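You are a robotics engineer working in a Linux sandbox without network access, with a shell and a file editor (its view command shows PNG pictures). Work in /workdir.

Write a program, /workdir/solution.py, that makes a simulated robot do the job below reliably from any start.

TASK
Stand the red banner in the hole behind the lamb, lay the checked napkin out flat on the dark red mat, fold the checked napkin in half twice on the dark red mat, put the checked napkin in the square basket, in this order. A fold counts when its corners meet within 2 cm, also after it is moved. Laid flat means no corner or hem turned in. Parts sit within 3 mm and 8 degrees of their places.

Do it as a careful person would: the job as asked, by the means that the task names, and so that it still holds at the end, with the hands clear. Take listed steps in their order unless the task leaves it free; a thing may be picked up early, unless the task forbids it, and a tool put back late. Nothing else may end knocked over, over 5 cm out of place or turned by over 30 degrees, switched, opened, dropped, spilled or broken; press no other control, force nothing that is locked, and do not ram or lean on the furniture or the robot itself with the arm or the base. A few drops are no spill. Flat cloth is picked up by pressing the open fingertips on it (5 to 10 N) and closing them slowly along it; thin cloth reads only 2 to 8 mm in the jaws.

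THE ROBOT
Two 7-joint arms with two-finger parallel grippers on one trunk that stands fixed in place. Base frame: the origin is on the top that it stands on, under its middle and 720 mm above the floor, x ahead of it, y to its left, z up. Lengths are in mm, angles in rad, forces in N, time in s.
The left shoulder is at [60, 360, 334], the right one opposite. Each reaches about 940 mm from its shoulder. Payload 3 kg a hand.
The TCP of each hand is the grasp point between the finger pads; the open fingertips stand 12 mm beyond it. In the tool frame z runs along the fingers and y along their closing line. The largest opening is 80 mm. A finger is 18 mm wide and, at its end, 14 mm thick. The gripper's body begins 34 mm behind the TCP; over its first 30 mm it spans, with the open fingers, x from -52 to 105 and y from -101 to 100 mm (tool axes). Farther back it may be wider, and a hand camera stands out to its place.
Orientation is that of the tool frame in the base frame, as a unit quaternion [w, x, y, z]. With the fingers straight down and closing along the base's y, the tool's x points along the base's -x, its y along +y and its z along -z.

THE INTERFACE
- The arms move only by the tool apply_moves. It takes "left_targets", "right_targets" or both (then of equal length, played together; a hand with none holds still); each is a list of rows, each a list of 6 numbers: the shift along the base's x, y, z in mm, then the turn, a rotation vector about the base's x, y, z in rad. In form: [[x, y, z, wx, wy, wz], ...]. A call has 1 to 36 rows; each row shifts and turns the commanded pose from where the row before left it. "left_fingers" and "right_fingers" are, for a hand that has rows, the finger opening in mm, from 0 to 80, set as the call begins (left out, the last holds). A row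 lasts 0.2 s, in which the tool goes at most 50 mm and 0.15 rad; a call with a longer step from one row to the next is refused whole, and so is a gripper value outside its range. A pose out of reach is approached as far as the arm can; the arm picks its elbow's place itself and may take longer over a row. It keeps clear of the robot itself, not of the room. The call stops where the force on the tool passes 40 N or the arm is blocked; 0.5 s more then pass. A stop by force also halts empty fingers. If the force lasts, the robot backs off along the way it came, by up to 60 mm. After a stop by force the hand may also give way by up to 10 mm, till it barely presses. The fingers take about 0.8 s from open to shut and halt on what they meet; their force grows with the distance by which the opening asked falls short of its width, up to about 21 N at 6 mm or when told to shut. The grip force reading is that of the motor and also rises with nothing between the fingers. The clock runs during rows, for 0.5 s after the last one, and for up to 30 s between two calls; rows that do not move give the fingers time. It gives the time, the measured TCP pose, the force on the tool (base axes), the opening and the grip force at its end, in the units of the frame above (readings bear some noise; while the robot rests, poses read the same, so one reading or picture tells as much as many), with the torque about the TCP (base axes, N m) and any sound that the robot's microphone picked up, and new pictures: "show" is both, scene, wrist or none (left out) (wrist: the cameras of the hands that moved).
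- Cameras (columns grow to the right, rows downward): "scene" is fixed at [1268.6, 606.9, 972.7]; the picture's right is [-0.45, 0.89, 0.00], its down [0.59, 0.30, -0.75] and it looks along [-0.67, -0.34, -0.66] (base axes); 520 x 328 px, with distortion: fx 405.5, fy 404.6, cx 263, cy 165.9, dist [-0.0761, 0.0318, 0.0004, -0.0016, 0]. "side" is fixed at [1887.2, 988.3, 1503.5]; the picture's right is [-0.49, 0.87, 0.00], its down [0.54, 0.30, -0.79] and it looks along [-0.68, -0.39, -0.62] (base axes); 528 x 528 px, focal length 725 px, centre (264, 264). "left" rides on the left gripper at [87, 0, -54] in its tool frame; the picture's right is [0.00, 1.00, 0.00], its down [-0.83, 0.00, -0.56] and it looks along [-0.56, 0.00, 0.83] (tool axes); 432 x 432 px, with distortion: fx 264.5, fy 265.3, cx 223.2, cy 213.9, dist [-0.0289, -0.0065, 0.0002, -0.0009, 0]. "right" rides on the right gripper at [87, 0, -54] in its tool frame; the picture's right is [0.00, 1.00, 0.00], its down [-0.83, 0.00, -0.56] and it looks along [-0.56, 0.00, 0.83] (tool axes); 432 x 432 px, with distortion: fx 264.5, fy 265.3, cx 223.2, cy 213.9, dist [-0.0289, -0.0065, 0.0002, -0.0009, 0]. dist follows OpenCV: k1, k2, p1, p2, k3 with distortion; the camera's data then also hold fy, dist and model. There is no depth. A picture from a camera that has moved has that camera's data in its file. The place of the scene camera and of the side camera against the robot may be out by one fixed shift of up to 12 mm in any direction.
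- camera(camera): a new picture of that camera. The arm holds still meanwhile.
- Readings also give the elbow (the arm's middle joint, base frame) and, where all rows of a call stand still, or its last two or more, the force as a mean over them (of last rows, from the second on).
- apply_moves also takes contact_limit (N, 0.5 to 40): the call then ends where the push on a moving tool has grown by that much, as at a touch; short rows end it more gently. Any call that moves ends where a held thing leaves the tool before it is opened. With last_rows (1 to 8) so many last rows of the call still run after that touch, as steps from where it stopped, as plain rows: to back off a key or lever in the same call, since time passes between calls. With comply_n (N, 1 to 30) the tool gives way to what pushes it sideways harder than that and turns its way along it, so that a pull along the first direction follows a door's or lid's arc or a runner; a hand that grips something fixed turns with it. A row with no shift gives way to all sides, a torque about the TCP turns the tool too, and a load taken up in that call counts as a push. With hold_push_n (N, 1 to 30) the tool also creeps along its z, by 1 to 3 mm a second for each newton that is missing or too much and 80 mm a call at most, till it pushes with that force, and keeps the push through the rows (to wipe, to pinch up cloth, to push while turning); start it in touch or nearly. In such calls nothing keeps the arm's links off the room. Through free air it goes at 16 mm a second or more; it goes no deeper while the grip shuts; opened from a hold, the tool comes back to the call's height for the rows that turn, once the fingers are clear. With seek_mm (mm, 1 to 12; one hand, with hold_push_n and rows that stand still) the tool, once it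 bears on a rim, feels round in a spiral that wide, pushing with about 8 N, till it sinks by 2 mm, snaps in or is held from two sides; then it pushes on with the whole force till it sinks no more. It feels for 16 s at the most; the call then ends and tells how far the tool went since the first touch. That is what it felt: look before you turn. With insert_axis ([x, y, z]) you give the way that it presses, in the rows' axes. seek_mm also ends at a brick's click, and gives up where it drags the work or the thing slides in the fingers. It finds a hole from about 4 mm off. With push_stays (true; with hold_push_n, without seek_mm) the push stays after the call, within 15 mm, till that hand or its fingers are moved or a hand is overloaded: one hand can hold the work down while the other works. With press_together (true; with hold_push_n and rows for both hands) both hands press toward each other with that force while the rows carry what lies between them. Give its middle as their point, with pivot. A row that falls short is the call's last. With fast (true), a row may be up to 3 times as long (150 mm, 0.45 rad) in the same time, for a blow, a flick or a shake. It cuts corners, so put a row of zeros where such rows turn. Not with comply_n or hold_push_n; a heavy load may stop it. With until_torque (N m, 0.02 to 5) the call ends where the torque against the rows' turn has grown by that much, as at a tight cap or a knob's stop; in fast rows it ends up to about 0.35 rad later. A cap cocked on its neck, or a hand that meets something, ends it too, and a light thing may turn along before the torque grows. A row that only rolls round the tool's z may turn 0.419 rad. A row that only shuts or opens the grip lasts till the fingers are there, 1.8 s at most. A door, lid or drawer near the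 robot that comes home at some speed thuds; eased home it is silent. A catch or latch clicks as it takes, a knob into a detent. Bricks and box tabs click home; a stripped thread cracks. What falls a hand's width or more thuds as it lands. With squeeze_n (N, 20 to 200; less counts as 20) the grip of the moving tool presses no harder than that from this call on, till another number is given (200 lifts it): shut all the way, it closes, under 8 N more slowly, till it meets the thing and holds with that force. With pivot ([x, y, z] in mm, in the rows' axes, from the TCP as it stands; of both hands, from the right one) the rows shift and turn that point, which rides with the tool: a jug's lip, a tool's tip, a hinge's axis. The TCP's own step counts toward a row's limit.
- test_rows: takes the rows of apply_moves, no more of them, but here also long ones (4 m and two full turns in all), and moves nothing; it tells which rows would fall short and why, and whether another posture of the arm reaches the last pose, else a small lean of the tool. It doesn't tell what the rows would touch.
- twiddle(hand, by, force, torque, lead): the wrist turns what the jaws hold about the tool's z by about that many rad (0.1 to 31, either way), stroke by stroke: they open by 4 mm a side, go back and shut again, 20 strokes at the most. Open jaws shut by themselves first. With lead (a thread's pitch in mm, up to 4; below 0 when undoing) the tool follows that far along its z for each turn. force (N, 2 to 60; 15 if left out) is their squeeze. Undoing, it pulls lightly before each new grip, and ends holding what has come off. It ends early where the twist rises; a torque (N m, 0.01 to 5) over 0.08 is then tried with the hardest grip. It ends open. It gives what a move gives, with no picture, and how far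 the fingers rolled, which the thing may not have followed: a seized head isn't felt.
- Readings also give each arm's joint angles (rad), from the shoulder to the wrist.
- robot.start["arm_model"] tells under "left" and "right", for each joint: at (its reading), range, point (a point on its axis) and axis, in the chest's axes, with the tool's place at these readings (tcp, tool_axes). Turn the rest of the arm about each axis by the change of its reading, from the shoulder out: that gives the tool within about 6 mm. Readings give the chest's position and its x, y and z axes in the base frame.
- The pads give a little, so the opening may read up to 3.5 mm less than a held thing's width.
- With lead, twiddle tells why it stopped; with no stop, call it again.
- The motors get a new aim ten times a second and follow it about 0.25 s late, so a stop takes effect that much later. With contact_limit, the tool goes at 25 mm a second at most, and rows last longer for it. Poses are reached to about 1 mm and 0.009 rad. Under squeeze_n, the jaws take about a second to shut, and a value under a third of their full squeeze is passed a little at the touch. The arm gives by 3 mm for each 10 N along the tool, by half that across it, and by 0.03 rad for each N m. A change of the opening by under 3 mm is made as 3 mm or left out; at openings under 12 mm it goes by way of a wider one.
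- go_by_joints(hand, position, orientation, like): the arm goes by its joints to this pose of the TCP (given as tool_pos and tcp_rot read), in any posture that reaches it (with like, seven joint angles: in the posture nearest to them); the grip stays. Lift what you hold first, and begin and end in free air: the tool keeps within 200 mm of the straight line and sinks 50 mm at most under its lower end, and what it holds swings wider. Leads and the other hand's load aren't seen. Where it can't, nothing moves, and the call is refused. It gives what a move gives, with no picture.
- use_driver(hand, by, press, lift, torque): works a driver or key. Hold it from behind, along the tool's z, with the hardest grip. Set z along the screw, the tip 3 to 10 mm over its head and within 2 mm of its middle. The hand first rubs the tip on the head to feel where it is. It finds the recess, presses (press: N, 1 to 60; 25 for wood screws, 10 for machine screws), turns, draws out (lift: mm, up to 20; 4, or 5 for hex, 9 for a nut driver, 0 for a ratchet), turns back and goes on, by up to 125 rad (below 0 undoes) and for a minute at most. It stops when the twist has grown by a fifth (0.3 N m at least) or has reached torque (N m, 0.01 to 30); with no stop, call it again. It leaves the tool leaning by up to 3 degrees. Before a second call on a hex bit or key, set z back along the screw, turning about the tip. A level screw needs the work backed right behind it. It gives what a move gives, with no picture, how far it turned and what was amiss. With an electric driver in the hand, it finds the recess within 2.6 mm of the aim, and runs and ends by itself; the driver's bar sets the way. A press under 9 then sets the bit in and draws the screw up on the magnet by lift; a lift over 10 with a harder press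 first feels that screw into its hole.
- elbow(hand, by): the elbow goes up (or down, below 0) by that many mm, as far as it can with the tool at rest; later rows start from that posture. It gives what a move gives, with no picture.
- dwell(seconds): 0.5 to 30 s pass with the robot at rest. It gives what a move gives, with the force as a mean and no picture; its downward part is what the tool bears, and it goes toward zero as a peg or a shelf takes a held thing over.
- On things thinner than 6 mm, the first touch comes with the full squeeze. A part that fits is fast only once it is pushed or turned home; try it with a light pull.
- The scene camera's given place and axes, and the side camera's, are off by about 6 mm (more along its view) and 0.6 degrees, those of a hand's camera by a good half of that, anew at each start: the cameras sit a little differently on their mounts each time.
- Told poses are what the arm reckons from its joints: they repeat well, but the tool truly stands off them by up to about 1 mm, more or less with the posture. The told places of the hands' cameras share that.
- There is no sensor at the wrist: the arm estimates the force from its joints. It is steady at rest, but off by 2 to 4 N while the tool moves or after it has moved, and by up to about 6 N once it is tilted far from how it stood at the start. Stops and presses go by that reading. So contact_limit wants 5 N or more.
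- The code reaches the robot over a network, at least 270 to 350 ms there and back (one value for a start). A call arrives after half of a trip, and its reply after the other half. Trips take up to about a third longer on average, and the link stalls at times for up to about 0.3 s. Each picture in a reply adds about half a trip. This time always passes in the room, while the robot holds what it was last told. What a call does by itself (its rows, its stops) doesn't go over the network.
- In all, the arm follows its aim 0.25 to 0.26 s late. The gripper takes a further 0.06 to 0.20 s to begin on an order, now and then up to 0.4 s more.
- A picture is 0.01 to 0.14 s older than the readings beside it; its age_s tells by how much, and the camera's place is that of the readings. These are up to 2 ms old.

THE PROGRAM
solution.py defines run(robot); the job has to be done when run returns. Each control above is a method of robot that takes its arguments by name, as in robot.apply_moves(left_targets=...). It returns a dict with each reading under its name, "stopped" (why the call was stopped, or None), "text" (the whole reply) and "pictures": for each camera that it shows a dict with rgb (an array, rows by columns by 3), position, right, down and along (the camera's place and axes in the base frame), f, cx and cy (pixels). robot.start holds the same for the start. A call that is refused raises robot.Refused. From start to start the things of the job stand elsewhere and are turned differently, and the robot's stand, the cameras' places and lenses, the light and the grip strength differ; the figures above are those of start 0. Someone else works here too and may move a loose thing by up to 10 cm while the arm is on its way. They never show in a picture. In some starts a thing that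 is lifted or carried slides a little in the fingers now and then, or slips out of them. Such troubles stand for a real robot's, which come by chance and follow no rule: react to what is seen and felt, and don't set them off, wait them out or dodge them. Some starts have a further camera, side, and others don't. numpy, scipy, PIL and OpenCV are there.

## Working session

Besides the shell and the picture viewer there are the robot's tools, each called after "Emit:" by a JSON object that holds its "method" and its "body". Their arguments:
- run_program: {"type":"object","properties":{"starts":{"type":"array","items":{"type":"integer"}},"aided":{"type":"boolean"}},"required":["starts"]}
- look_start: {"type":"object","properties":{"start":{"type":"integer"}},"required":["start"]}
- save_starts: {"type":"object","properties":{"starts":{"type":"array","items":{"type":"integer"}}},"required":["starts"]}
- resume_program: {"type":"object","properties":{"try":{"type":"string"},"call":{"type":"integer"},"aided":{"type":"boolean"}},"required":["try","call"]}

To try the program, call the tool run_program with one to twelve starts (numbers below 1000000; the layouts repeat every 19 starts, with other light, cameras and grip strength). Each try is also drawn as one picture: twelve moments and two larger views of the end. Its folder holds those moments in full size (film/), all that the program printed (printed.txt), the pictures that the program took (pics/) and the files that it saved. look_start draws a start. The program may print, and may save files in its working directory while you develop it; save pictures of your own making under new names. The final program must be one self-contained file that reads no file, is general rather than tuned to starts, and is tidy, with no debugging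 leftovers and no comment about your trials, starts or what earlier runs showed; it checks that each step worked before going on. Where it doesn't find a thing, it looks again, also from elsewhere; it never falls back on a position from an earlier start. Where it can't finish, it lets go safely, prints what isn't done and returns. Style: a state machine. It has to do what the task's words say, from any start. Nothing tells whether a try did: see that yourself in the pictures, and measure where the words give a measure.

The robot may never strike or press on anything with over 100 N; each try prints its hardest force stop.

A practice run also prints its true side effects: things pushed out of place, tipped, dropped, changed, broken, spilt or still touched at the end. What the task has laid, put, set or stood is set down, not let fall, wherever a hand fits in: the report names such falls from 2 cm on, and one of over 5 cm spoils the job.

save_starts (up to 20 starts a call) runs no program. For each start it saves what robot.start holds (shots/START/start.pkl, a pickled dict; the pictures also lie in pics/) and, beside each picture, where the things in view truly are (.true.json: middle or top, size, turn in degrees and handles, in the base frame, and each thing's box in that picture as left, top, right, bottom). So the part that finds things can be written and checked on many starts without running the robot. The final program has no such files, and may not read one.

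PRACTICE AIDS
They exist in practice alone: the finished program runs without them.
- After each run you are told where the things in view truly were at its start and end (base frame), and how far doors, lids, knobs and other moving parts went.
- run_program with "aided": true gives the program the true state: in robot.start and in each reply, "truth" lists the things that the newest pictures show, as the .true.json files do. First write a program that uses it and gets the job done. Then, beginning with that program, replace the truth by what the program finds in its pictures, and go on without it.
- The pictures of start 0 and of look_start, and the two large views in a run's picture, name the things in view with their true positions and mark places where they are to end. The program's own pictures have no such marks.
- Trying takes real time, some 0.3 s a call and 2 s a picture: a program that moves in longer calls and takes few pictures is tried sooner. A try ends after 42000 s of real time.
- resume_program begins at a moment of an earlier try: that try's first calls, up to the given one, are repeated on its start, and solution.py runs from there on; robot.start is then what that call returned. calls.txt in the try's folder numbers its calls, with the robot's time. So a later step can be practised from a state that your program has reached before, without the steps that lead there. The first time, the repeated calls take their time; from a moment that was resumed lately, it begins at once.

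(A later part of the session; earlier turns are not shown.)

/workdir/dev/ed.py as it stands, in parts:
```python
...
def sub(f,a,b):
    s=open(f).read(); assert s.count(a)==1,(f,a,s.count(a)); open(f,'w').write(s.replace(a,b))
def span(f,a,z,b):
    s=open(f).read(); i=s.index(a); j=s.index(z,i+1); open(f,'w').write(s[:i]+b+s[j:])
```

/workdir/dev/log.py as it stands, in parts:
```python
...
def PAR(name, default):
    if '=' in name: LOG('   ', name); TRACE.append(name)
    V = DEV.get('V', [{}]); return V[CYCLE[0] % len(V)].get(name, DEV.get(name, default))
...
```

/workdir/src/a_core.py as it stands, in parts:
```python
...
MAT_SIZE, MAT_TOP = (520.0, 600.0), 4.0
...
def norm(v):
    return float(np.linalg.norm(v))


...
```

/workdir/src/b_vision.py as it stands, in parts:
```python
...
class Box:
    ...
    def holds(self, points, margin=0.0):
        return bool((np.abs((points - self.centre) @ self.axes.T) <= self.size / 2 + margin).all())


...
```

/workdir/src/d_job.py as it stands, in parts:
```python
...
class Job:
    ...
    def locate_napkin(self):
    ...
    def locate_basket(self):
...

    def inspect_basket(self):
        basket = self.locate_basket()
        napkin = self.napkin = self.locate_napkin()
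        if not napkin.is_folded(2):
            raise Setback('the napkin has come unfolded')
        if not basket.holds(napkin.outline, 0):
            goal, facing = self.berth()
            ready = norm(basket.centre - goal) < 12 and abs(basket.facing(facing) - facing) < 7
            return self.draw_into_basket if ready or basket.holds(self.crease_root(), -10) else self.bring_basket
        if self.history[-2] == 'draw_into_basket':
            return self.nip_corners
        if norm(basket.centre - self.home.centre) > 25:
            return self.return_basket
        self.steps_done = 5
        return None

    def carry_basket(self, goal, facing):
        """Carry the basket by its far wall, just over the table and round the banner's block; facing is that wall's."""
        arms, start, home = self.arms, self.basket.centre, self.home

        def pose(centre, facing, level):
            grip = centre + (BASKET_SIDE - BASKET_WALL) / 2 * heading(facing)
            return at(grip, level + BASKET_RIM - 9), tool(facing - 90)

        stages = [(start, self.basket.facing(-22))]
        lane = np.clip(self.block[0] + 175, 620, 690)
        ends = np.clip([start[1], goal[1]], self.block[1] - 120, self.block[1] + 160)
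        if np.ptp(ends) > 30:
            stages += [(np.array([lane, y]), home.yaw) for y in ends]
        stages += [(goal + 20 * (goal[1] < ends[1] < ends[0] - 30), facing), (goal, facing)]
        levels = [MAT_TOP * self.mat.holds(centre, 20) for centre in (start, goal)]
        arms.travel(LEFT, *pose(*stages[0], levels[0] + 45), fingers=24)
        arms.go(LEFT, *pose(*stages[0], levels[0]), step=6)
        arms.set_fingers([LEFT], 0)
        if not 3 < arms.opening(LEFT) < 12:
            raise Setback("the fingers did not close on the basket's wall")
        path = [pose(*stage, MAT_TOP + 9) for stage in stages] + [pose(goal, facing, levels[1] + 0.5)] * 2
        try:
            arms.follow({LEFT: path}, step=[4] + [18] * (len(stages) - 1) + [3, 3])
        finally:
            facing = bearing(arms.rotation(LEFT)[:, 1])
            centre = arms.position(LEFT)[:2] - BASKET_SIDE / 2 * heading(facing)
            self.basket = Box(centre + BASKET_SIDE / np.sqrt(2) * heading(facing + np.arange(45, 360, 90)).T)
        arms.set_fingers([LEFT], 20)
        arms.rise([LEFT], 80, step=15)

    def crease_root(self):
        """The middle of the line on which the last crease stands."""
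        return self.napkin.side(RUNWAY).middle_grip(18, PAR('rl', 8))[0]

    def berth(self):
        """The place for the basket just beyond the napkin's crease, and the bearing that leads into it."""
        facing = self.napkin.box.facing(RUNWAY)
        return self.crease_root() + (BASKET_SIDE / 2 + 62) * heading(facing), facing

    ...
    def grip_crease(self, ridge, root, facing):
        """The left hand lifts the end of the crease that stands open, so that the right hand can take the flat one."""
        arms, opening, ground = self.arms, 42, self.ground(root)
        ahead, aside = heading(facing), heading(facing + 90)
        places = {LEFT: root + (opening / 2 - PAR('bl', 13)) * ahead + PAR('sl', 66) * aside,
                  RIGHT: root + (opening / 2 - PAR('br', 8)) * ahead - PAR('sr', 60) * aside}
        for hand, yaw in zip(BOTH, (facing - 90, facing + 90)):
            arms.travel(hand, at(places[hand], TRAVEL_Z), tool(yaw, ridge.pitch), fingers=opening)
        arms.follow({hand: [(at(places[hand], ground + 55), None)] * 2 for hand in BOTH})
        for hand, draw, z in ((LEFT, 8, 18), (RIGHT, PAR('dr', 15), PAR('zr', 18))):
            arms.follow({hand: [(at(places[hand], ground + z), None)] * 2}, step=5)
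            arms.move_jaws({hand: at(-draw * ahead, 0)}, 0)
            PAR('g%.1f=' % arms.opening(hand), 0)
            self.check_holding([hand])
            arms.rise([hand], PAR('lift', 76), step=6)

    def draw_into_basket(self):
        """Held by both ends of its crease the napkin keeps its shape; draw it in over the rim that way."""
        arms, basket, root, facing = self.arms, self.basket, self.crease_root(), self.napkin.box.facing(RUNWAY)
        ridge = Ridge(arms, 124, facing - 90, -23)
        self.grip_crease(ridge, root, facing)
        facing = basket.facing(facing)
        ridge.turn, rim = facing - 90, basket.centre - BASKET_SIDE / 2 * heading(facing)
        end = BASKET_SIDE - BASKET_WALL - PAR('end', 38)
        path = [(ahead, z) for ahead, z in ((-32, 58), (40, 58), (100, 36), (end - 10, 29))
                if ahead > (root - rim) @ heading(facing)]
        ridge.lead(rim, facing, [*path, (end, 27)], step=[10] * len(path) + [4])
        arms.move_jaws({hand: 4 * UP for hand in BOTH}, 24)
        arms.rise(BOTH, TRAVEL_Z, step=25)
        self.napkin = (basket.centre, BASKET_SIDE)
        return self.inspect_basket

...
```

```bash
cd /workdir; cat src/b_vision.py
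```

```text
# ---------------------------------------------------------------- pictures

class View:
    """A picture of the left hand's camera with its geometry; the table's grey has colour 1, 1, 1."""

    def __init__(self, reply, white, mount_error):
        picture = reply['pictures'][LEFT]
        w, x, y, z = reply['left_tcp_rot']
        self.tool_rotation = Rotation.from_quat([x, y, z, w]).as_matrix()
        self.tool_position = np.array(reply['left_tool_pos'], float)
        self.origin = np.array(picture['position'], float) + self.tool_rotation @ mount_error
        self.axes = np.array([picture['right'], picture['down'], picture['along']], float)
        self.focal = picture['f']
        self.lens = np.array([[self.focal, 0, picture['cx']],
                              [0, picture.get('fy') or self.focal, picture['cy']], [0, 0, 1.0]])
        dist = picture.get('dist')
        self.dist = np.zeros(5) if dist is None else np.array(dist, float)
        self.rgb = cv2.GaussianBlur((np.asarray(picture['rgb']) / white).astype(np.float32), (0, 0), 0.6)
        self.clear = self._past_fingers(reply['left_gripper_width'])

    def _past_fingers(self, opening):
        """The pixels that the hand itself does not hide."""
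        clear = np.ones(self.rgb.shape[:2], np.uint8)
        half = opening / 2 - 4
        tips = np.array([[11.0, -half, 13.0], [11.0, half, 13.0]]) @ self.tool_rotation.T
        (left, row), (right, _) = self.pixel(self.tool_position + tips).astype(int)
        clear[row:, :left] = clear[row:, right:] = clear[row + 115:] = 0
        return clear

    def pixel(self, points):
        local = (np.asarray(points, float) - self.origin) @ self.axes.T
        depth = np.maximum(local[..., 2], 1e-3)
        x, y = np.clip(local[..., 0] / depth, -3, 3), np.clip(local[..., 1] / depth, -3, 3)
        k1, k2, p1, p2, k3 = self.dist
        r2 = np.minimum(x * x + y * y, 2.0)
        gain = 1 + r2 * (k1 + r2 * (k2 + r2 * k3))
        bent = np.stack([x * gain + 2 * p1 * x * y + p2 * (r2 + 2 * x * x),
                         y * gain + 2 * p2 * x * y + p1 * (r2 + 2 * y * y)], -1)
        return bent * np.diag(self.lens)[:2] + self.lens[:2, 2]

    def ray(self, pixels):
        pixels = np.asarray(pixels, float)
        flat = cv2.undistortPoints(pixels.reshape(-1, 1, 2), self.lens, self.dist).reshape(-1, 2)
        rays = np.c_[flat, np.ones(len(flat))] @ self.axes
        return (rays / np.linalg.norm(rays, axis=1, keepdims=True)).reshape(pixels.shape[:-1] + (3,))

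    def on_level(self, pixels, z):
        rays = self.ray(pixels)
        return self.origin + rays * (z - self.origin[2]) / np.minimum(rays[..., 2:], -1e-3)

    def scale(self, point):
        """Pixels per mm at a point."""
        return self.focal / max((point - self.origin) @ self.axes[2], 1.0)

    def sample(self, grid):
        """The colours at a grid of points, and which of the points are in clear view."""
        u, v = np.moveaxis(self.pixel(grid).astype(np.float32), -1, 0)
        return (cv2.remap(self.rgb, u, v, cv2.INTER_LINEAR),
                cv2.remap(self.clear, u, v, cv2.INTER_NEAREST) > 0)


class Plan:
    """A square of a view, redrawn from straight above at the level of its centre."""

    def __init__(self, view, centre, half, cell=1.0):
        self.low, self.cell = np.asarray(centre[:2], float) - half, cell
        ticks = np.arange(0, 2 * half, cell)
        x, y = np.meshgrid(ticks + self.low[0], ticks + self.low[1])
        self.rgb, self.seen = view.sample(np.dstack([x, y, np.full_like(x, centre[2])]))

    def disc(self, diameter):
        size = int(diameter / self.cell) | 1
        return cv2.getStructuringElement(cv2.MORPH_ELLIPSE, (size, size))

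    def closed(self, mask, diameter):
        return cv2.morphologyEx(mask.astype(np.uint8), cv2.MORPH_CLOSE, self.disc(diameter)) > 0

    def opened(self, mask, diameter):
        return cv2.morphologyEx(mask.astype(np.uint8), cv2.MORPH_OPEN, self.disc(diameter)) > 0

    def within(self, polygon):
        mask = np.zeros(self.seen.shape, np.uint8)
        return cv2.fillPoly(mask, [np.round((polygon - self.low) / self.cell).astype(np.int32)], 1) > 0

    def outlines(self, mask):
        """The outlines of a mask's patches in the base frame, anticlockwise, the largest first."""
        found = cv2.findContours(mask.astype(np.uint8), cv2.RETR_EXTERNAL, cv2.CHAIN_APPROX_NONE)[0]
        found = sorted(found, key=cv2.contourArea, reverse=True)
        return [c[::-1, 0] * self.cell + self.low for c in found]


class Box:
    """The smallest rectangle round an outline; size[0] runs along yaw, which lies near the base's x."""

    def __init__(self, outline):
        self.yaw = nearest_turn(cv2.minAreaRect(outline.astype(np.float32))[2], 0, 90)
        self.axes = np.array([heading(self.yaw), heading(self.yaw + 90)])
        local = outline @ self.axes.T
        self.size = local.max(0) - local.min(0)
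        self.centre = (local.max(0) + local.min(0)) / 2 @ self.axes

    def facing(self, about):
        """The outward bearing of the side that faces most nearly that way."""
        return nearest_turn(self.yaw, about, 90)

    def corners(self, margin=0.0):
        signs = np.array([[-1, -1], [1, -1], [1, 1], [-1, 1]])
        return self.centre + signs * (self.size / 2 + margin) @ self.axes

    def nearest(self, point, margin):
        half = self.size / 2 + margin
        return self.centre + np.clip((point - self.centre) @ self.axes.T, -half, half) @ self.axes

    def holds(self, points, margin=0.0):
        return bool((np.abs((points - self.centre) @ self.axes.T) <= self.size / 2 + margin).all())


def area(outline):
    return cv2.contourArea(outline.astype(np.float32))


def channels(rgb):
    return np.moveaxis(rgb, -1, 0)


def is_red(rgb):
    r, g, b = channels(rgb)
    return (g < 0.55 * r) & (b < 0.6 * r) & (r > 0.12)


def is_green(rgb):
    r, g, b = channels(rgb)
    return (g > 1.25 * r) & (g > 1.5 * b) & (g > r + 0.06)


def is_yellow(rgb, dimmest=0.5):
    r, g, b = channels(rgb)
    return (g > 0.52 * r) & (g < r) & (b < 0.36 * g) & (r > dimmest)


def is_wood(rgb, palest):
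    r, g, b = channels(rgb)
    return (g > 0.55 * r) & (g < 0.92 * r) & (b < palest * r) & (r > 0.5)


def is_brown(rgb):
    r, g, b = channels(rgb)
    return (g > 0.5 * r) & (g < 0.87 * r) & (b < 0.78 * r) & (r < 0.75)


def is_blue(rgb):
    r, _, b = channels(rgb)
    return b > 1.2 * r + 0.04


def patches(mask, least):
    """The pixels (column, row) of each connected patch of a mask, the largest first."""
    labels, _ = ndimage.label(mask)
    found = []
    for number, (rows, columns) in enumerate(ndimage.find_objects(labels), 1):
        pixels = np.argwhere(labels[rows, columns] == number)[:, ::-1] + (columns.start, rows.start)
        if len(pixels) >= least:
            found.append(pixels)
    return sorted(found, key=len, reverse=True)


def triangulate(sightings):
    """The point nearest to the rays of some (view, pixel) pairs, and by how much they miss it."""
    across = [(np.eye(3) - np.outer(v.ray(p), v.ray(p)), v.origin) for v, p in sightings]
    point = np.linalg.lstsq(sum(m for m, _ in across), sum(m @ o for m, o in across), rcond=None)[0]
    return point, max(norm(m @ (point - o)) for m, o in across)


def table_colour(view):
    """The colour of the grey table under the camera, or None."""
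    plan = Plan(view, at(view.origin, 0), 260, 4)
    colours = plan.rgb[plan.seen]
    colours = colours[(colours.min(1) > 0.55 * colours.max(1)) & (colours.min(1) > 45)]
    if len(colours) < 500:
        return None
    return np.median(colours / colours[:, 1:2], 0) * np.percentile(colours[:, 1], 60)


def find_mount_error(view):
    """How far the camera sits from its told place, from the open black pads seen against the mat."""
    r, g, _ = channels(view.rgb)
    redness = r - g
    dark = (redness < 0.5 * np.median(redness[view.clear > 0])) & (g < 0.42)
    dark[:int(view.lens[1, 2]) + 40] = False
    pads = patches(ndimage.binary_opening(dark, np.ones((5, 5))), 1200)
    if len(pads) != 2:
        return None
    first, second = view.ray(sorted((p.mean(0) for p in pads), key=lambda p: p[0])) @ view.tool_rotation
    far = np.linalg.lstsq(np.c_[-first, second], [0, PADS_APART, 0], rcond=None)[0]
    camera = (view.origin - view.tool_position) @ view.tool_rotation
    error = PADS_IN_TOOL - camera - (first * far[0] + second * far[1]) / 2
    return error if norm(error) < 18 else None


def find_mat(view):
    """The box round as much of the mat as the view shows, or None."""
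    plan = Plan(view, at(view.origin, MAT_TOP), 480, 2)
    outlines = plan.outlines(plan.opened(is_red(plan.rgb) & plan.seen, 24))
    if not outlines or area(outlines[0]) < 22000:
        return None
    return Box(outlines[0])


def find_basket(view):
    """The box round the basket's rim, or None. The pale floor beyond the table must not count as wood."""
    plan = Plan(view, at(view.origin, BASKET_RIM), 440, 2)
    boxes = []
    for palest in (0.7, 0.62, 0.55):
        wood = ndimage.binary_fill_holes(plan.closed(plan.opened(is_wood(plan.rgb, palest) & plan.seen, 4), 22))
        boxes += [Box(outline) for mask in (plan.opened(wood, 50), wood) for outline in plan.outlines(mask)[:3]]
    boxes = [box for box in boxes if np.abs(box.size - BASKET_SIDE).max() < 15]
    return min(boxes, key=lambda box: norm(box.size - BASKET_SIDE), default=None)


def find_hole(view):
    """The mouth of the hole, a black disc in the lamb's green base, or None."""
    green = is_green(view.rgb)
    brightness = view.rgb[..., 1]
    dark = brightness < 0.45 * ndimage.grey_closing(brightness, 19)
    rows, columns = np.indices(green.shape)
    for pixels in patches(dark & (view.clear > 0), 8):
        centre = pixels.mean(0)
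        radius = HOLE_RADIUS * view.scale(view.on_level(centre, HOLE_TOP))
        if not 0.3 < len(pixels) / (np.pi * radius ** 2) < 1.8:
            continue
        for _ in range(3):
            distance = np.hypot(columns - centre[0], rows - centre[1])
            ring = (distance > radius + 1.5) & (distance < radius + 3)
            weight = np.clip(0.8 - brightness / max(np.median(brightness[ring]), 0.01), 1e-6, 0.6)
            centre = np.array(ndimage.center_of_mass(weight * (distance < radius + 2.5))[::-1])
        if green[ring].mean() > 0.65 and dark[ring].mean() < 0.05:
            return view.on_level(centre, HOLE_TOP)
    return None


def find_lamb(view):
    """Roughly where the lamb's green base is, or None."""
    plan = Plan(view, at(view.origin, HOLE_TOP), 440, 2)
    for outline in plan.outlines(plan.closed(is_green(plan.rgb) & plan.seen, 30)):
        box = Box(outline)
        if area(outline) > 700 and box.size.max() < 150 and box.size.min() < 85:
            return box.centre
    return None


def find_block(view):
    """Roughly where the dark block is that the banner first stands in, or None."""
    plan = Plan(view, at(view.origin, BLOCK_TOP), 440, 2)
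    solid = plan.opened(plan.closed(plan.opened(is_brown(plan.rgb) & plan.seen, 10), 16), 26)
    for outline in plan.outlines(solid):
        box = Box(outline)
        if area(outline) > 1300 and box.size.max() < 95:
            return box.centre
    return None


def yellow_spots(view, near, z, reach):
    """The small yellow patches that would lie within reach of a place if they were at height z."""
    spots = []
    for pixels in patches(is_yellow(view.rgb) & (view.clear > 0), 12):
        place = view.on_level(pixels.mean(0), z)
        if np.ptp(pixels, axis=0).max() / view.scale(place) < 34 and norm(place[:2] - near[:2]) < reach:
            spots.append(pixels.mean(0))
    return spots


def find_ball(views, near):
    """The ball on top of an upright banner that stands at about a given place, or None."""
    sightings = [(view, pixel) for view in views for pixel in yellow_spots(view, near, BALL_HEIGHT, 35)]
    fits = [triangulate(pair) for pair in combinations(sightings, 2) if pair[0][0] is not pair[1][0]]
    fits = [(miss + 0.3 * abs(point[2] - BALL_HEIGHT), point) for point, miss in fits]
    miss, point = min(fits, key=lambda fit: fit[0], default=(np.inf, None))
    return point if miss < 3.5 else None


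def find_flag(views, ball):
    """The bearing of an upright banner's flag, from the yellow cross on it, or None."""
    offsets = [(view.on_level(pixel, CROSS_HEIGHT) - ball)[:2]
               for view in views for pixel in yellow_spots(view, ball, CROSS_HEIGHT, CROSS_OUT + 7)
               if norm(pixel - view.pixel(ball)) > 1.5 * BALL_RADIUS * view.scale(ball)]
    offsets = [offset for offset in offsets if norm(offset) > CROSS_OUT - 7]
    return bearing(np.mean(offsets, 0)) if offsets else None


def find_held_ball(view):
    """The pixel of the ball of a banner between the fingers, or None."""
    yellow = is_yellow(view.rgb, dimmest=0.15)
    yellow[:int(view.pixel(view.tool_position)[1]) - 40] = False
    depth = ndimage.distance_transform_edt(ndimage.binary_fill_holes(yellow))
    if depth.max() < 12:
        return None
    return np.argwhere(depth > depth.max() - 1.5).mean(0)[::-1]


def find_foot(view):
    """The pixel of the middle of a held pole's foot, seen against the lamb's base, or None."""
    r, g, b = channels(view.rgb)
    wood = np.minimum(r, 1.4 * g) - b
    column, row = view.pixel(view.tool_position + view.tool_rotation @ [9, 0, 16]).astype(int)
    strip = np.zeros(wood.shape, bool)
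    strip[:row, column - 26:column + 27] = True
    poles = [p for p in patches(strip & (wood > 0.3), 300) if p[:, 1].max() > row - 25]
    if not poles:
        return None
    top = poles[0][:, 1].min()
    middle = int(round(poles[0][poles[0][:, 1] < top + 8, 0].mean()))
    if top < 8:
        return None
    across = wood[top + 4:top + 9, middle - 9:middle + 10].mean(0)
    weight = np.clip(across / across.max() - 0.35, 0, 0.3)
    along = wood[top - 6:top + 7, middle - 1:middle + 2].mean(1)
    behind, level = along[:3].mean(), along[-3:].mean()
    if level < behind + 0.15 or weight[0] + weight[-1] > 0.2:
        return None
    end = top + 6.5 - np.clip((along - behind) / (level - behind) * 2 - 0.5, 0, 1).sum()
    radius = POLE_RADIUS * view.scale(view.tool_position - (POLE_LENGTH - GRIP_BELOW_BALL) * UP)
    return np.array([middle + weight @ np.arange(-9, 10) / weight.sum(), end + radius])


def find_held_pole(view):
    """The foot and the upward axis of a pole that runs through the TCP, or None."""
    ball_pixel, foot_pixel = find_held_ball(view), find_foot(view)
    if ball_pixel is None or foot_pixel is None:
        return None
    to_ball, to_foot = view.ray([ball_pixel, foot_pixel])
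    axis = UP
    for _ in range(8):
        ball = to_ball * np.linalg.lstsq(np.c_[to_ball, -axis], view.tool_position - view.origin, rcond=None)[0][0]
        along = ball @ to_foot
        foot = to_foot * (along + np.sqrt(max(POLE_LENGTH ** 2 - ball @ ball + along ** 2, 0)))
        axis = unit(ball - foot)
    return view.origin + foot, axis
```

```bash
cd /workdir; cat src/c_cloth.py; cat mk.sh; cat dev/log.py; cat dev/res.py; cat dev/tb.sh; cat dev/ed.py; cat dev/x40.py; cat dev/x42.py
```

```text
# ---------------------------------------------------------------- the napkin's shape

def left_of(direction):
    return np.array([-direction[1], direction[0]])


def deal(grips):
    """Which hand takes which of two grips, each a place and a closing direction."""
    return dict(zip(BOTH, sorted(grips, key=lambda grip: grip[0] @ heading(-55))))


def within_press(grips):
    return all(can_press(hand, grip[0]) for hand, grip in deal(grips).items())


class Corner:
    """A corner of an outline, with the directions of the hems that leave it."""

    def __init__(self, outline, index):
        self.index = index
        self.ahead, self.behind, meet = self.hems(outline, 6, 32)
        self.angle = (bearing(self.behind) - bearing(self.ahead)) % 360
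        self.inward = heading(bearing(self.ahead) + self.angle / 2)
        self.point = meet if norm(meet - outline[index]) < 7 else outline[index]
        self.ideal = self.hems(outline, 22, 70)[2]
        self.blunt = float(((outline - self.ideal) @ self.inward).min())

    def hems(self, outline, near, far):
        """The directions of the two hems between those distances from the corner, and where their lines meet."""
        arms = [outline[(self.index + sign * np.arange(near, far)) % len(outline)] for sign in (1, -1)]
        ahead, behind = (unit(outer.mean(0) - inner.mean(0)) for inner, outer in (np.split(arm, 2) for arm in arms))
        run = np.linalg.lstsq(np.c_[ahead, -behind], arms[1].mean(0) - arms[0].mean(0), rcond=None)[0][0]
        return ahead, behind, arms[0].mean(0) + run * ahead


class Napkin:
    """The napkin's outline from above: anticlockwise points, a millimetre apart."""

    def __init__(self, outline, whole):
        self.whole = whole
        smooth = ndimage.gaussian_filter1d(outline, 2.0, axis=0, mode='wrap')
        self.outline = resample(np.r_[smooth, smooth[:1]], 1.0)
        self.share = area(self.outline) / NAPKIN_SIDE ** 2
        self.box = Box(self.outline)

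    def peaks(self, span):
        """The indices at which the outline juts out sharply, taken over that span to either side."""
        ahead, behind = (np.roll(self.outline, shift, 0) - self.outline for shift in (-span, span))
        angle = np.degrees(np.arctan2(*behind.T[::-1]) - np.arctan2(*ahead.T[::-1])) % 360
        sharpest = angle == ndimage.minimum_filter1d(angle, 2 * span + 1, mode='wrap')
        return np.flatnonzero(sharpest & (angle < 130))

    def corners(self):
        return [Corner(self.outline, index) for index in self.peaks(20)]

    def tips(self, course):
        """The tips of the layers that show at the corner which points along course."""
        front = self.outline[np.argmax(self.outline @ heading(course))]
        return np.array([front] + [p for p in self.outline[self.peaks(5)]
                                   if norm(p - front) < 36 and (front - p) @ heading(course) < 16])

    def corner_toward(self, direction):
        return Corner(self.outline, int(np.argmax(self.outline @ direction)))

    def stretch(self, first, second):
        """The outline from one corner on to another."""
        count = (second.index - first.index) % len(self.outline) + 1
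        return np.roll(self.outline, -first.index, 0)[:count]

    def side(self, facing):
        """The side whose outward bearing is nearest to facing."""
        return Side(self, *(self.corner_toward(heading(self.box.facing(facing) + turn)) for turn in (-45, 45)))

    def sides(self):
        return [self.side(self.box.yaw + turn) for turn in (0, 90, 180, 270)]

    def best_hem(self, facing):
        """The stretch within reach that looks most like a whole hem and faces that way, or None."""
        sides = [Side(self, a, b) for a, b in permutations(self.corners(), 2)]
        hems = [s for s in sides if 200 < s.length < 320 and s.flaw() < 140 * self.share and s.in_reach()]
        return min(hems, default=None, key=lambda s: s.flaw() - 25 * heading(s.facing) @ heading(facing))

    def diagonal(self):
        """Grips for two corners that lie so far apart that they are opposite ones, or None."""
        first, second = (self.corner_toward(sign * self.box.axes[np.argmax(self.box.size)]) for sign in (1, -1))
        grips = [(c.point + 32 * c.inward, left_of(c.inward)) for c in (first, second)]
        return grips if within_press(grips) and norm(first.point - second.point) > 365 else None

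    def bluntest_corner(self):
        return max((side.first for side in self.sides()), key=lambda corner: corner.blunt)

    def is_taut(self):
        return self.share > 0.92 and all(s.length > 278 and s.bend < 18 for s in self.sides())

    def is_flat(self):
        return self.is_taut() and self.bluntest_corner().blunt < 11.5

    def is_folded(self, times):
        short, long = np.sort(self.box.size)
        if times == 1:
            return 0.46 < self.share < 0.54 and short < 175 and 285 < long < 325
        return 0.21 < self.share < 0.3 and long < 180


class Side:
    """The part of a napkin's outline between two of its corners."""

    def __init__(self, napkin, first, second):
        self.first, self.second = first, second
        self.points = napkin.stretch(first, second)
        self.length = norm(second.point - first.point)
        self.along = unit(second.point - first.point)
        self.facing = bearing(self.along) - 90
        self.bend = float(np.abs((self.points - first.point) @ left_of(self.along)).max())

    def flaw(self):
        """How unlike a whole hem with two square corners this side is."""
        skew = sum(max(abs(corner.angle - 90) - 20, 0) for corner in (self.first, self.second))
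        return abs(self.length - NAPKIN_SIDE) + abs(len(self.points) - NAPKIN_SIDE) + self.bend + skew

    def in_reach(self):
        return within_press(self.corner_grips())

    def middle_grip(self, inset, onward=0.0):
        """A place set in from the side's middle, and the side's direction there."""
        run = (self.points - self.first.point) @ self.along - onward
        a, b = (self.points[np.argmin(np.abs(run - self.length / 2 - reach))] for reach in (-30, 30))
        return (a + b) / 2 + inset * left_of(unit(b - a)), unit(b - a)

    def corner_grips(self, depth=33.0, inset=12.0):
        """For each end, a place on the adjoining side and a closing direction across this one."""
        ends = ((self.first.point, self.first.behind, self.first.ahead),
                (self.second.point, self.second.ahead, self.second.behind))
        return [(point + depth * adjoining + inset * own, unit(adjoining + left_of(self.along)))
                for point, adjoining, own in ends]


def find_napkin(view, grounds, z, half=340, cell=1.0):
    """The napkin, or None. On the grounds' warm colours all of it shows, elsewhere its blue checks do."""
    plan = Plan(view, at(view.origin, z), half, cell)
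    r, _, b = channels(plan.rgb)
    on_ground = np.any([plan.within(ground.corners(-10)) for ground in grounds if ground], 0)
    checks = plan.closed(is_blue(plan.rgb) & plan.seen, 22)
    cloth = plan.opened(np.where(on_ground, (b > 0.8 * r) & plan.seen, checks), 5)
    for outline in plan.outlines(cloth)[:4]:
        inside = plan.within(outline)
        if area(outline) > 5000 and checks[inside].mean() > 0.6 and np.percentile(r[inside], 85) > 0.5:
            rim = ndimage.binary_dilation(inside, iterations=3)
            return Napkin(outline, whole=bool(plan.seen[rim].all()))
    return None
#!/bin/sh
# mk.sh 'DEV dict' [extra files]
cd /workdir; D="$1"; shift; { cat src/[a-z]_*.py; for f in "$@"; do cat $f; done; echo; echo "DEV = $D"; cat dev/log.py; } > solution.py; python3 -m py_compile solution.py


# ======== development only
import pickle, traceback, time
_F = open('log.txt', 'w')
def LOG(*a): print(*a, file=_F, flush=True)
TR = {}; KEEP = []; STATE = ['']; NCALL = [0]
def _rel(C):
    b = 3 if DEV.get('rot', 0) else 0
    a = 45 if C[0, 1] < 250 else 90; M = np.array([at(heading(a), 0), at(heading(a + 90), 0), UP])
    return ''.join('(%d,%d,%d)' % tuple(np.round(M @ (C[i] - C[b]))) for i in ((3, 2, 1) if b == 0 else (2, 1, 0)))
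def _nap():
    t = TR.get('checked napkin')
    if not t: return ''
    C = np.array(t['own_corners']); d = lambda i, j: norm(C[i] - C[j])
    if max(d(*k) for k in combinations(range(4),2))<90: return 'nap Q%d c1=%s top%d rel3,2,1 %s' % (max(d(*k) for k in combinations(range(4),2)), '%d,%d,%d' % tuple(C[1]), t['top_z'], _rel(C))
    if max(d(0,3),d(1,2))<90: return 'nap H c0=%s c1=%s top%d 3-0 %s 2-1 %s' % ('%d,%d,%d' % tuple(C[0]), '%d,%d,%d' % tuple(C[1]), t['top_z'], '(%d,%d,%d)' % tuple(C[3]-C[0]), '(%d,%d,%d)' % tuple(C[2]-C[1]))
    return 'nap %s top%d open%.2f d01,23,03,12,02,13=%s' % (' '.join('%d,%d,%d' % tuple(p) for p in C), t['top_z'], t['lies_open'], [round(d(*k)) for k in ((0,1),(2,3),(0,3),(1,2),(0,2),(1,3))])
def _short():
    t = TR.get('checked napkin')
    if not t: return ''
    C = np.array(t['own_corners']); D = sorted(round(norm(C[i] - C[j])) for i, j in combinations(range(4), 2))
    return '%.2f%s' % (t['lies_open'], '/%d' % D[-1] if D[-1] < 80 else '/%d,%d' % (D[0], D[1]) if D[1] < 60 else '')
_send = Arms.send
def send(self, rows, fingers=None, **o):
    if DEV.get('pics') and STATE[0] in DEV['pics']: o['show'] = 'both'
    before = self.reply
    try: _send(self, rows, fingers, **o)
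    finally:
        Q = self.reply; NCALL[0] += 1
        LOG('  #%d t%.0f' % (NCALL[0], Q['t']), ' | '.join('%s %s F%s w%.1f j%.1f' % (h[0], Q[h + '_tool_pos'], [round(f) for f in Q[h + '_wrist_force']], Q[h + '_gripper_width'], Q[h + '_joint angles'][2]) for h in rows), Q['stopped'] or '', *[l for l in Q['text'].split('\n') if 'sound' in l or 'short' in l])
        if Q is not before and Q.get('pictures'):
            for t in Q.get('truth') or []:
                if 'centre' in t and t['name'] in ('checked napkin', 'easter banner', 'plaster lamb', 'square basket', 'banner block', 'dark red mat'):
                    old = TR.get(t['name']); TR[t['name']] = t
                    if t['name'] == 'checked napkin':
                        if not old or old['own_corners'] != t['own_corners']: LOG('     ', _nap())
                    elif not old or norm(np.subtract(old['centre'], t['centre'])) > 1.5: LOG('     ', t['name'], t['centre'], t['yaw'], t['tilt'], t['foot_top_z'])
            q = dict(Q); q['pictures'] = {k: v for k, v in Q['pictures'].items() if k == LEFT}; KEEP.append((NCALL[0], STATE[0], q))
Arms.send = send
_untw = Arms.untwist
def untw(self, h):
    b = self.reply[h + '_joint angles']; _untw(self, h)
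    if b is not self.reply[h + '_joint angles']: NCALL[0] += 1; LOG('  #%d untwist' % NCALL[0], h, b, self.reply[h + '_joint angles']); TRACE.append('U' + h[0])
Arms.untwist = untw
class Stop(BaseException): pass
TRACE = []
def _wrap(name):
    f = getattr(Job, name)
    def g(self):
        if name in DEV.get('stop', ()) and self.visits[name] >= DEV['stop'][name]: raise Stop
        STATE[0] = name; LOG('==', name, 'after call', NCALL[0])
        pickle.dump({k: v for k, v in vars(self).items() if k in ('white', 'mount_error', 'hole', 'ball', 'steps_done')} | {'mat': self.mat and self.mat.corners()}, open('state.pkl', 'wb'))
        try: return f(self)
        finally:
            if name in ('inspect_napkin', 'inspect_basket') and isinstance(self.napkin, Napkin):
                n = self.napkin; LOG('   seen share %.3f' % n.share, 'box', n.box.size.round(), 'sides', [(round(s.length), round(s.bend), round(s.first.angle)) for s in n.sides()], 'corners', [s.first.point.round().tolist() for s in n.sides()])
                TRACE.append('[%s]' % (_short() + (_rel(np.array(TR['checked napkin']['own_corners'])) if TR and self.history[-2] in ('fold_again', 'draw_into_basket', 'return_basket') else '')))
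            elif name not in ('survey','take_banner','check_banner'): TRACE.append(name[:4])
    g.__name__ = name; setattr(Job, name, g)
for _n in [n for n in vars(Job) if n.split('_')[0] in ('survey', 'find', 'take', 'plant', 'inspect', 'fetch', 'spread', 'fold', 'tow', 'raise', 'shake', 'open', 'smooth', 'tidy', 'stroke', 'nip', 'bring', 'draw', 'return') or n in ('check_banner', 'check_basket')]: _wrap(_n)
CYCLE = [0]
def PAR(name, default):
    if '=' in name: LOG('   ', name); TRACE.append(name)
    V = DEV.get('V', [{}]); return V[CYCLE[0] % len(V)].get(name, DEV.get(name, default))
LAY = {0: {'plaster lamb': [226.0, 230.0], 'dark red mat': [447.0, -151.0], 'banner block': [432.0, 241.0]}, 1: {'plaster lamb': [292.0, 217.0], 'dark red mat': [414.0, -150.0], 'banner block': [433.0, 227.0]}, 2: {'plaster lamb': [277.0, 204.0], 'dark red mat': [414.0, -145.0], 'banner block': [406.0, 241.0]}, 3: {'plaster lamb': [225.0, 224.0], 'banner block': [433.0, 244.0], 'dark red mat': [419.0, -157.0]}, 4: {'plaster lamb': [275.0, 246.0], 'dark red mat': [438.0, -153.0], 'banner block': [438.0, 236.0]}, 5: {'plaster lamb': [269.0, 225.0], 'banner block': [438.0, 254.0], 'dark red mat': [398.0, -149.0]}, 6: {'plaster lamb': [268.0, 437.0], 'dark red mat': [394.0, 46.0]}, 7: {'plaster lamb': [273.0, 198.0], 'dark red mat': [402.0, -154.0], 'banner block': [405.0, 243.0]}, 8: {'plaster lamb': [288.0, 199.0], 'dark red mat': [413.0, -155.0], 'banner block': [449.0, 230.0]}, 9: {'plaster lamb': [278.0, 445.0], 'dark red mat': [394.0, 48.0]}, 10: {'plaster lamb': [241.0, 214.0], 'banner block': [451.0, 239.0], 'dark red mat': [405.0, -152.0]}, 11: {'plaster lamb': [214.0, 226.0], 'dark red mat': [414.0, -150.0], 'banner block': [357.0, 249.0]}, 12: {'plaster lamb': [257.0, 237.0], 'banner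 block': [457.0, 228.0], 'dark red mat': [417.0, -155.0]}, 13: {'plaster lamb': [285.0, 226.0], 'banner block': [435.0, 232.0], 'dark red mat': [447.0, -157.0]}, 14: {'plaster lamb': [251.0, 217.0], 'banner block': [411.0, 229.0], 'dark red mat': [420.0, -154.0]}, 15: {'plaster lamb': [286.0, 211.0], 'banner block': [467.0, 235.0], 'dark red mat': [432.0, -155.0]}, 16: {'plaster lamb': [229.0, 228.0], 'banner block': [343.0, 251.0], 'dark red mat': [404.0, -149.0]}, 17: {'plaster lamb': [267.0, 217.0], 'dark red mat': [424.0, -152.0], 'banner block': [383.0, 232.0]}, 18: {'plaster lamb': [271.0, 226.0], 'dark red mat': [406.0, -148.0], 'banner block': [404.0, 245.0]}}
def run(robot):
    if 'R' in DEV:
        T = {t['name']: t['centre'][:2] for t in robot.start['truth'] if 'centre' in t}
        lay = min(LAY, key=lambda s: np.mean([norm(np.subtract(T[n], p)) for n, p in LAY[s].items() if n in T]))
        DEV.update(DEV['R'][(lay - DEV['first']) % 19 % len(DEV['R'])]); TRACE.append(str(DEV['R'][(lay - DEV['first']) % 19 % len(DEV['R'])]).replace("'", '').replace(' ', ''))
        LOG('PARS', TRACE[-1])
    job = Job(robot); t0 = time.time()
    try:
        if 'resume' in DEV: DEV['resume'](job)
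        else: job.run()
    except Stop: pass
    except Exception: print(traceback.format_exc()[-900:])
    print(*TRACE, 't=%.0f' % job.arms.reply['t'], 'real %.0f' % (time.time() - t0))
    pickle.dump((job.white, job.mount_error, job.mat and job.mat.corners(), KEEP), open('keep.pkl', 'wb'))
# res.py RUN START steps_done 'DEV extras' [files]: builds a solution that resumes with exp(job) (default: run from inspect_napkin)
import sys,pickle,subprocess,numpy as np
run,start,done=map(int,sys.argv[1:4]); w,e,mat,_=pickle.load(open('/workdir/runs/%03d_start%d/keep.pkl'%(run,start),'rb'))
open('/workdir/tmp/res_.py','w').write(f'''

def exp(job): job.run(job.inspect_napkin if {done} else job.find_banner)
def resume(job):
    job.white=np.array({w.tolist()}); job.mount_error=np.array({e.tolist()}); job.mat=Box(np.array({mat.tolist()})); job.steps_done={done}; job.hole=np.array({pickle.load(open('/workdir/runs/%03d_start%d/state.pkl'%(run,start),'rb'))['hole'].tolist()})
    job.napkin=(job.arms.position(LEFT)[:2]+(-66,0),300)
    exp(job)
''')
subprocess.run(['/workdir/mk.sh',"{'resume':resume,%s}"%sys.argv[4],'tmp/res_.py']+sys.argv[5:])
#!/bin/bash
# tb.sh RUN: flat corner heights, fold-1 jaws/offsets, fold-2 jaws/offsets
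cd /workdir
for d in runs/$(printf %03d $1)_start*; do f=$d/log.txt; echo -n "${d##*start}: "; grep -E "^ +nap [0-9]" $f | tail -1 | awk '{split($2,a,",");split($3,b,",");split($4,c,",");split($5,d,","); printf "z[%s %s %s %s] ", a[3],b[3],c[3],d[3]}'
sed -n '/== fold_once/,/== inspect/p' $f | grep -E " 1(69|70|71)\.[0-9]\]" | tail -1 | grep -oE "w[0-9.]+" | tr '\n' ' '
grep -E "^ +nap H" $f | head -1 | awk '{printf "%s %s  ", $7,$9}'
sed -n '/== fold_again/,/== inspect/p' $f | grep -E " 1(69|70|71)\.[0-9]\]" | head -1 | grep -oE "w[0-9.]+" | tr '\n' ' '
grep -E "^ +nap Q" $f | head -1 | awk '{printf "%s %s %s", $2,$4,$6}';  echo; done
A,B,C,D=('/workdir/src/'+n for n in ('a_core.py','b_vision.py','c_cloth.py','d_job.py'))
def sub(f,a,b):
    s=open(f).read(); assert s.count(a)==1,(f,a,s.count(a)); open(f,'w').write(s.replace(a,b))
def span(f,a,z,b):
    s=open(f).read(); i=s.index(a); j=s.index(z,i+1); open(f,'w').write(s[:i]+b+s[j:])

def exp(self):
    arms = self.arms; STATE[0]='y'
    def say(tag):
        self.rest_right_arm(); self.napkin=self.locate_napkin(); print(tag,*TRACE,_nap()[4:].replace('rel3,2,1',''),self.napkin.box.size.round()); TRACE.clear()
    say('start'); STATE[0]='x'
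    ch=Job.check_holding
    def c(s,h): TRACE.append('g%.1f,%.1f' % tuple(map(arms.opening, BOTH))); ch(s,h)
    Job.check_holding=c
    print('width %.0f' % norm(self.napkin.side(90).middle_grip(0)[0]-self.napkin.side(270).middle_grip(0)[0]))
    self.fold_again(); STATE[0]='y'; say('')

def exp(self):
    arms = self.arms; STATE[0]='y'
    def say(tag):
        STATE[0]='y'; self.rest_right_arm(); self.napkin=self.locate_napkin(); print(tag,*TRACE,_nap()[4:].replace('rel3,2,1',''),self.napkin.box.size.round()); TRACE.clear()
    say('start')
    for k,v in enumerate(DEV['V']):
        CYCLE[0]=k; root,facing=self.crease_root(),self.napkin.box.facing(45); ridge=Ridge(arms,124,facing-90,-23); STATE[0]='x' if k==0 else 'y'
        try:
            self.grip_crease(ridge,root,facing); STATE[0]='y'
            ridge.lead(root,facing,[(10,76),(40,36),(50,25),(60,23)],step=[8,8,8,4])
        except Setback as e: print(e)
        arms.move_jaws({h: 4*UP for h in BOTH}, 24); arms.rise(BOTH,200,step=25)
        self.napkin=(root-10*heading(45),220)
        say(str(v))
```

```bash
cd /workdir; for s in 218 221; do grep -E "^==|seen share|nap Q" runs/123_start$s/log.txt | sed -n '/fold_again/,$p' | cut -c1-110; echo; done; cat dev/iv.py; cat dev/lr2.py
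```

```text
== fold_again after call 69
== inspect_napkin after call 81
      nap Q28 c1=355,-92,10 top36 rel3,2,1 (-7,-17,0)(-9,-26,6)(-5,-19,5)
   seen share 0.270 box [159. 171.] sides [(152, 8, 109), (139, 9, 93), (172, 15, 114), (146, 3, 89)] corners 
== nip_corners after call 85
      nap Q23 c1=350,-82,10 top35 rel3,2,1 (-8,-13,6)(-12,-21,2)(-10,-14,5)
== inspect_basket after call 92
   seen share 0.262 box [159. 162.] sides [(153, 5, 102), (139, 8, 91), (163, 9, 128), (153, 3, 87)] corners [
== bring_basket after call 94
== inspect_basket after call 101
   seen share 0.261 box [159. 163.] sides [(153, 5, 102), (133, 7, 93), (164, 14, 122), (152, 2, 88)] corners 
== draw_into_basket after call 103
      nap Q23 c1=350,-82,10 top36 rel3,2,1 (-7,-14,6)(-12,-21,2)(-10,-14,5)
      nap Q24 c1=351,-85,12 top34 rel3,2,1 (-7,-14,6)(-11,-21,4)(-10,-17,7)
      nap Q33 c1=362,-94,12 top28 rel3,2,1 (-6,-11,3)(-11,-28,7)(-8,-31,7)
      nap Q39 c1=368,-98,11 top32 rel3,2,1 (-4,-11,3)(-6,-37,6)(-7,-38,6)
      nap Q42 c1=555,53,33 top43 rel3,2,1 (0,-13,1)(0,-41,4)(1,-42,10)
      nap Q43 c1=552,54,28 top41 rel3,2,1 (0,-13,2)(0,-41,7)(0,-41,13)
== inspect_basket after call 114
   seen share 0.258 box [151. 185.] sides [(152, 4, 94), (152, 8, 91), (186, 15, 71), (125, 6, 102)] corners [
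== inspect_basket after call 120
   seen share 0.259 box [151. 184.] sides [(152, 4, 96), (152, 9, 89), (186, 16, 71), (125, 7, 103)] corners [
== inspect_basket after call 124
   seen share 0.258 box [151. 184.] sides [(152, 4, 95), (151, 8, 89), (185, 15, 74), (125, 7, 104)] corners [
== inspect_basket after call 128
   seen share 0.259 box [151. 184.] sides [(153, 3, 96), (152, 9, 87), (185, 16, 73), (125, 7, 103)] corners [

== fold_again after call 71
== inspect_napkin after call 83
      nap Q22 c1=352,-126,8 top36 rel3,2,1 (-8,-12,0)(-15,-16,3)(-9,-13,3)
   seen share 0.262 box [159. 161.] sides [(150, 8, 110), (156, 15, 87), (143, 1, 142), (148, 4, 94)] corners 
== nip_corners after call 86
      nap Q10 c1=350,-120,17 top31 rel3,2,1 (-4,-3,-4)(-4,-3,4)(-1,0,6)
== inspect_basket after call 93
   seen share 0.252 box [160. 154.] sides [(149, 5, 103), (152, 5, 94), (145, 3, 87), (153, 2, 90)] corners [[
== bring_basket after call 95
== inspect_basket after call 102
   seen share 0.252 box [160. 154.] sides [(148, 4, 103), (151, 6, 93), (145, 2, 88), (153, 2, 90)] corners [[
== draw_into_basket after call 104
      nap Q11 c1=350,-120,17 top32 rel3,2,1 (-5,-4,-4)(-4,-3,4)(-1,0,6)
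      nap Q10 c1=349,-121,17 top31 rel3,2,1 (-5,-4,-4)(-5,-4,3)(-2,-1,6)
      nap Q10 c1=350,-120,17 top30 rel3,2,1 (-6,-3,-2)(-4,-3,2)(-1,-1,7)
      nap Q9 c1=350,-120,17 top30 rel3,2,1 (-5,-4,-1)(-4,-3,2)(-1,-1,7)
      nap Q12 c1=505,59,13 top58 rel3,2,1 (3,-6,1)(4,-7,4)(8,-7,5)
      nap Q10 c1=500,54,13 top60 rel3,2,1 (2,-5,0)(1,-6,4)(7,-6,5)
      nap Q10 c1=500,54,13 top57 rel3,2,1 (2,-5,0)(1,-6,5)(7,-6,5)
== inspect_basket after call 118
   seen share 0.195 box [150. 150.] sides [(140, 10, 89), (92, 5, 119), (150, 2, 84), (149, 4, 91)] corners [[
== inspect_basket after call 124
   seen share 0.192 box [146. 150.] sides [(138, 11, 97), (91, 5, 115), (150, 2, 83), (144, 5, 91)] corners [[
== inspect_basket after call 128
   seen share 0.191 box [146. 150.] sides [(135, 11, 98), (92, 4, 120), (150, 2, 84), (144, 5, 92)] corners [[

# iv.py RUN[:starts] [scale]: plan views of every inspection that differs from the one before
from k import *
a=sys.argv[1].split(':'); run=int(a[0]); rows=[]; S=int((sys.argv+[0,0])[2] or 170)
for s in (map(int,a[1].split(',')) if len(a)>1 else starts(run)):
    k=K(run,s); ims=[]; L=open('/workdir/runs/%03d_start%d/log.txt'%(run,s)).read().split('\n')
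    acts=[(int(l.split()[-1]),l.split()[1]) for l in L if l.startswith('==') and 'inspect' not in l and 'check_b' not in l]; shots={}
    for n,st,q in k.keep:
        if st in ('inspect_napkin','check_basket'): shots[([(0,'')]+[x for x in acts if x[0]<n])[-1]]=(n,q)
    for (c,name),(n,q) in shots.items():
        v=View(q,k.white,k.err); t=thing(q,'checked napkin'); N=find_napkin(v,[k.mat],5.3); c=N.box.centre if N else v.origin
        half=230 if N is None or N.box.size.max()>220 else 130
        P=Plan(v,at(c,5),half,1); im=u8(P.rgb)
        im=cv2.resize(np.ascontiguousarray(im.transpose(1,0,2)),(S,S),interpolation=cv2.INTER_AREA)
        if t:
            for i,p in enumerate(t['own_corners']): cv2.circle(im,tuple(((np.array(p[:2])-P.low)*S/2/half)[::-1].astype(int).tolist()),2,(0,255,0),-1)
        cv2.putText(im,'%d %s %d'%(s,name[:6],n),(3,12),0,0.4,(0,255,255),1); ims.append(im)
    ims=eval('ims[%s]'%(sys.argv+[':']*3)[3]) if len(sys.argv)>3 else ims
    for i in range(0,len(ims),10): rows.append(hcat(ims[i:i+10]))
PER=int(sys.argv[4]) if len(sys.argv)>4 else 1
cv2.imwrite('/workdir/tmp/m.png',vcat([hcat(rows[i:i+PER]) for i in range(0,len(rows),PER)]))
# lr2.py RUN,RUN[:start] slice size [cams]: wrist pictures taken together, one row per run and camera
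from k import *
import os
S=int(sys.argv[3]); rows=[]; cams=(sys.argv+['left,right'])[4].split(',')
for a in sys.argv[1].split(','):
  a=a.split(':')
  for d in sorted(glob.glob('/workdir/runs/%03d_start%s'%(int(a[0]),a[1] if len(a)>1 else '*'))):
    fs=[f for f in sorted(glob.glob(d+'/pics/*_right.png')) if os.path.exists(f.replace('right','left')) and not f.endswith('000_right.png')]; fs=eval('np.array(fs)[%s]'%sys.argv[2])
    for c in cams:
        ims=[cv2.resize(cv2.imread(f.replace('right',c))[170:390,90:350],(S,S*22//26),interpolation=cv2.INTER_AREA)[::-1,::-1].copy() for f in fs]
        for im,f in zip(ims,fs): cv2.putText(im,a[0]+' '+d[-3:]+c[0]+f.split('/')[-1][:3],(3,12),0,0.4,(0,255,255),1)
        rows.append(hcat(ims))
PER=max(1,1330//rows[0].shape[1]); cv2.imwrite('/workdir/tmp/m.png',vcat([hcat(rows[i:i+PER]) for i in range(0,len(rows),PER)]))
```

```bash
cd /workdir/dev; cat > e30.py <<'EOF'
from ed import *
sub(D,"path = [pose(*stage, MAT_TOP + 9) for stage in stages]","path = [pose(*stage, 36) for stage in stages]")
sub(D,"lane = np.clip(self.block[0] + 175, 620, 690)","lane = max(self.block[0] + 170, 600)")
sub(D,"((-32, 58), (40, 58), (100, 36), (end - 10, 29))","((-32, 82), (45, 82), (110, 40), (end - 10, 29))")
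sub(D,"PAR('dr', 15), PAR('zr', 18)","PAR('dr', 24), PAR('zr', 24)")
sub(D,"PAR('lift', 76)","PAR('lift', 86)")
span(D,"    def inspect_basket(self):","    def carry_basket",'''    def inspect_basket(self):
        basket = self.locate_basket()
        napkin = self.napkin = self.locate_napkin()
        folded, inside = napkin.is_packet(), basket.holds(napkin.outline, 0)
        if folded and not inside:
            goal, facing = self.berth()
            ready = norm(basket.centre - goal) < 15 and abs(basket.facing(facing) - facing) < 7
            return self.draw_into_basket if ready or basket.holds(self.crease_root(), -10) else self.bring_basket
        if folded and self.history[-2] == 'draw_into_basket':
            return self.nip_corners
        if self.basket_is_away():
            return self.return_basket
        self.steps_done = 5 if folded else 1
        return None if folded else self.inspect_napkin

    def basket_is_away(self):
        return self.basket and norm(self.basket.centre - self.home.centre) > 25

''')
sub(C,"""        return 0.21 < self.share < 0.3 and long < 180
""","""        return 0.21 < self.share < 0.3 and long < 180

    def is_packet(self):
        return 0.18 < self.share < 0.3 and self.box.size.max() < 190
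""")
EOF
PYTHONPATH=. python3 e30.py; cd ..; ./mk.sh "{'stop':{'shake_out_napkin':1,'open_napkin':1,'spread_napkin':3},'first':222%19,'R':[{'on':-2},{'on':6}],'pics':['draw_into_basket']}"
```

```text
(no output)
```

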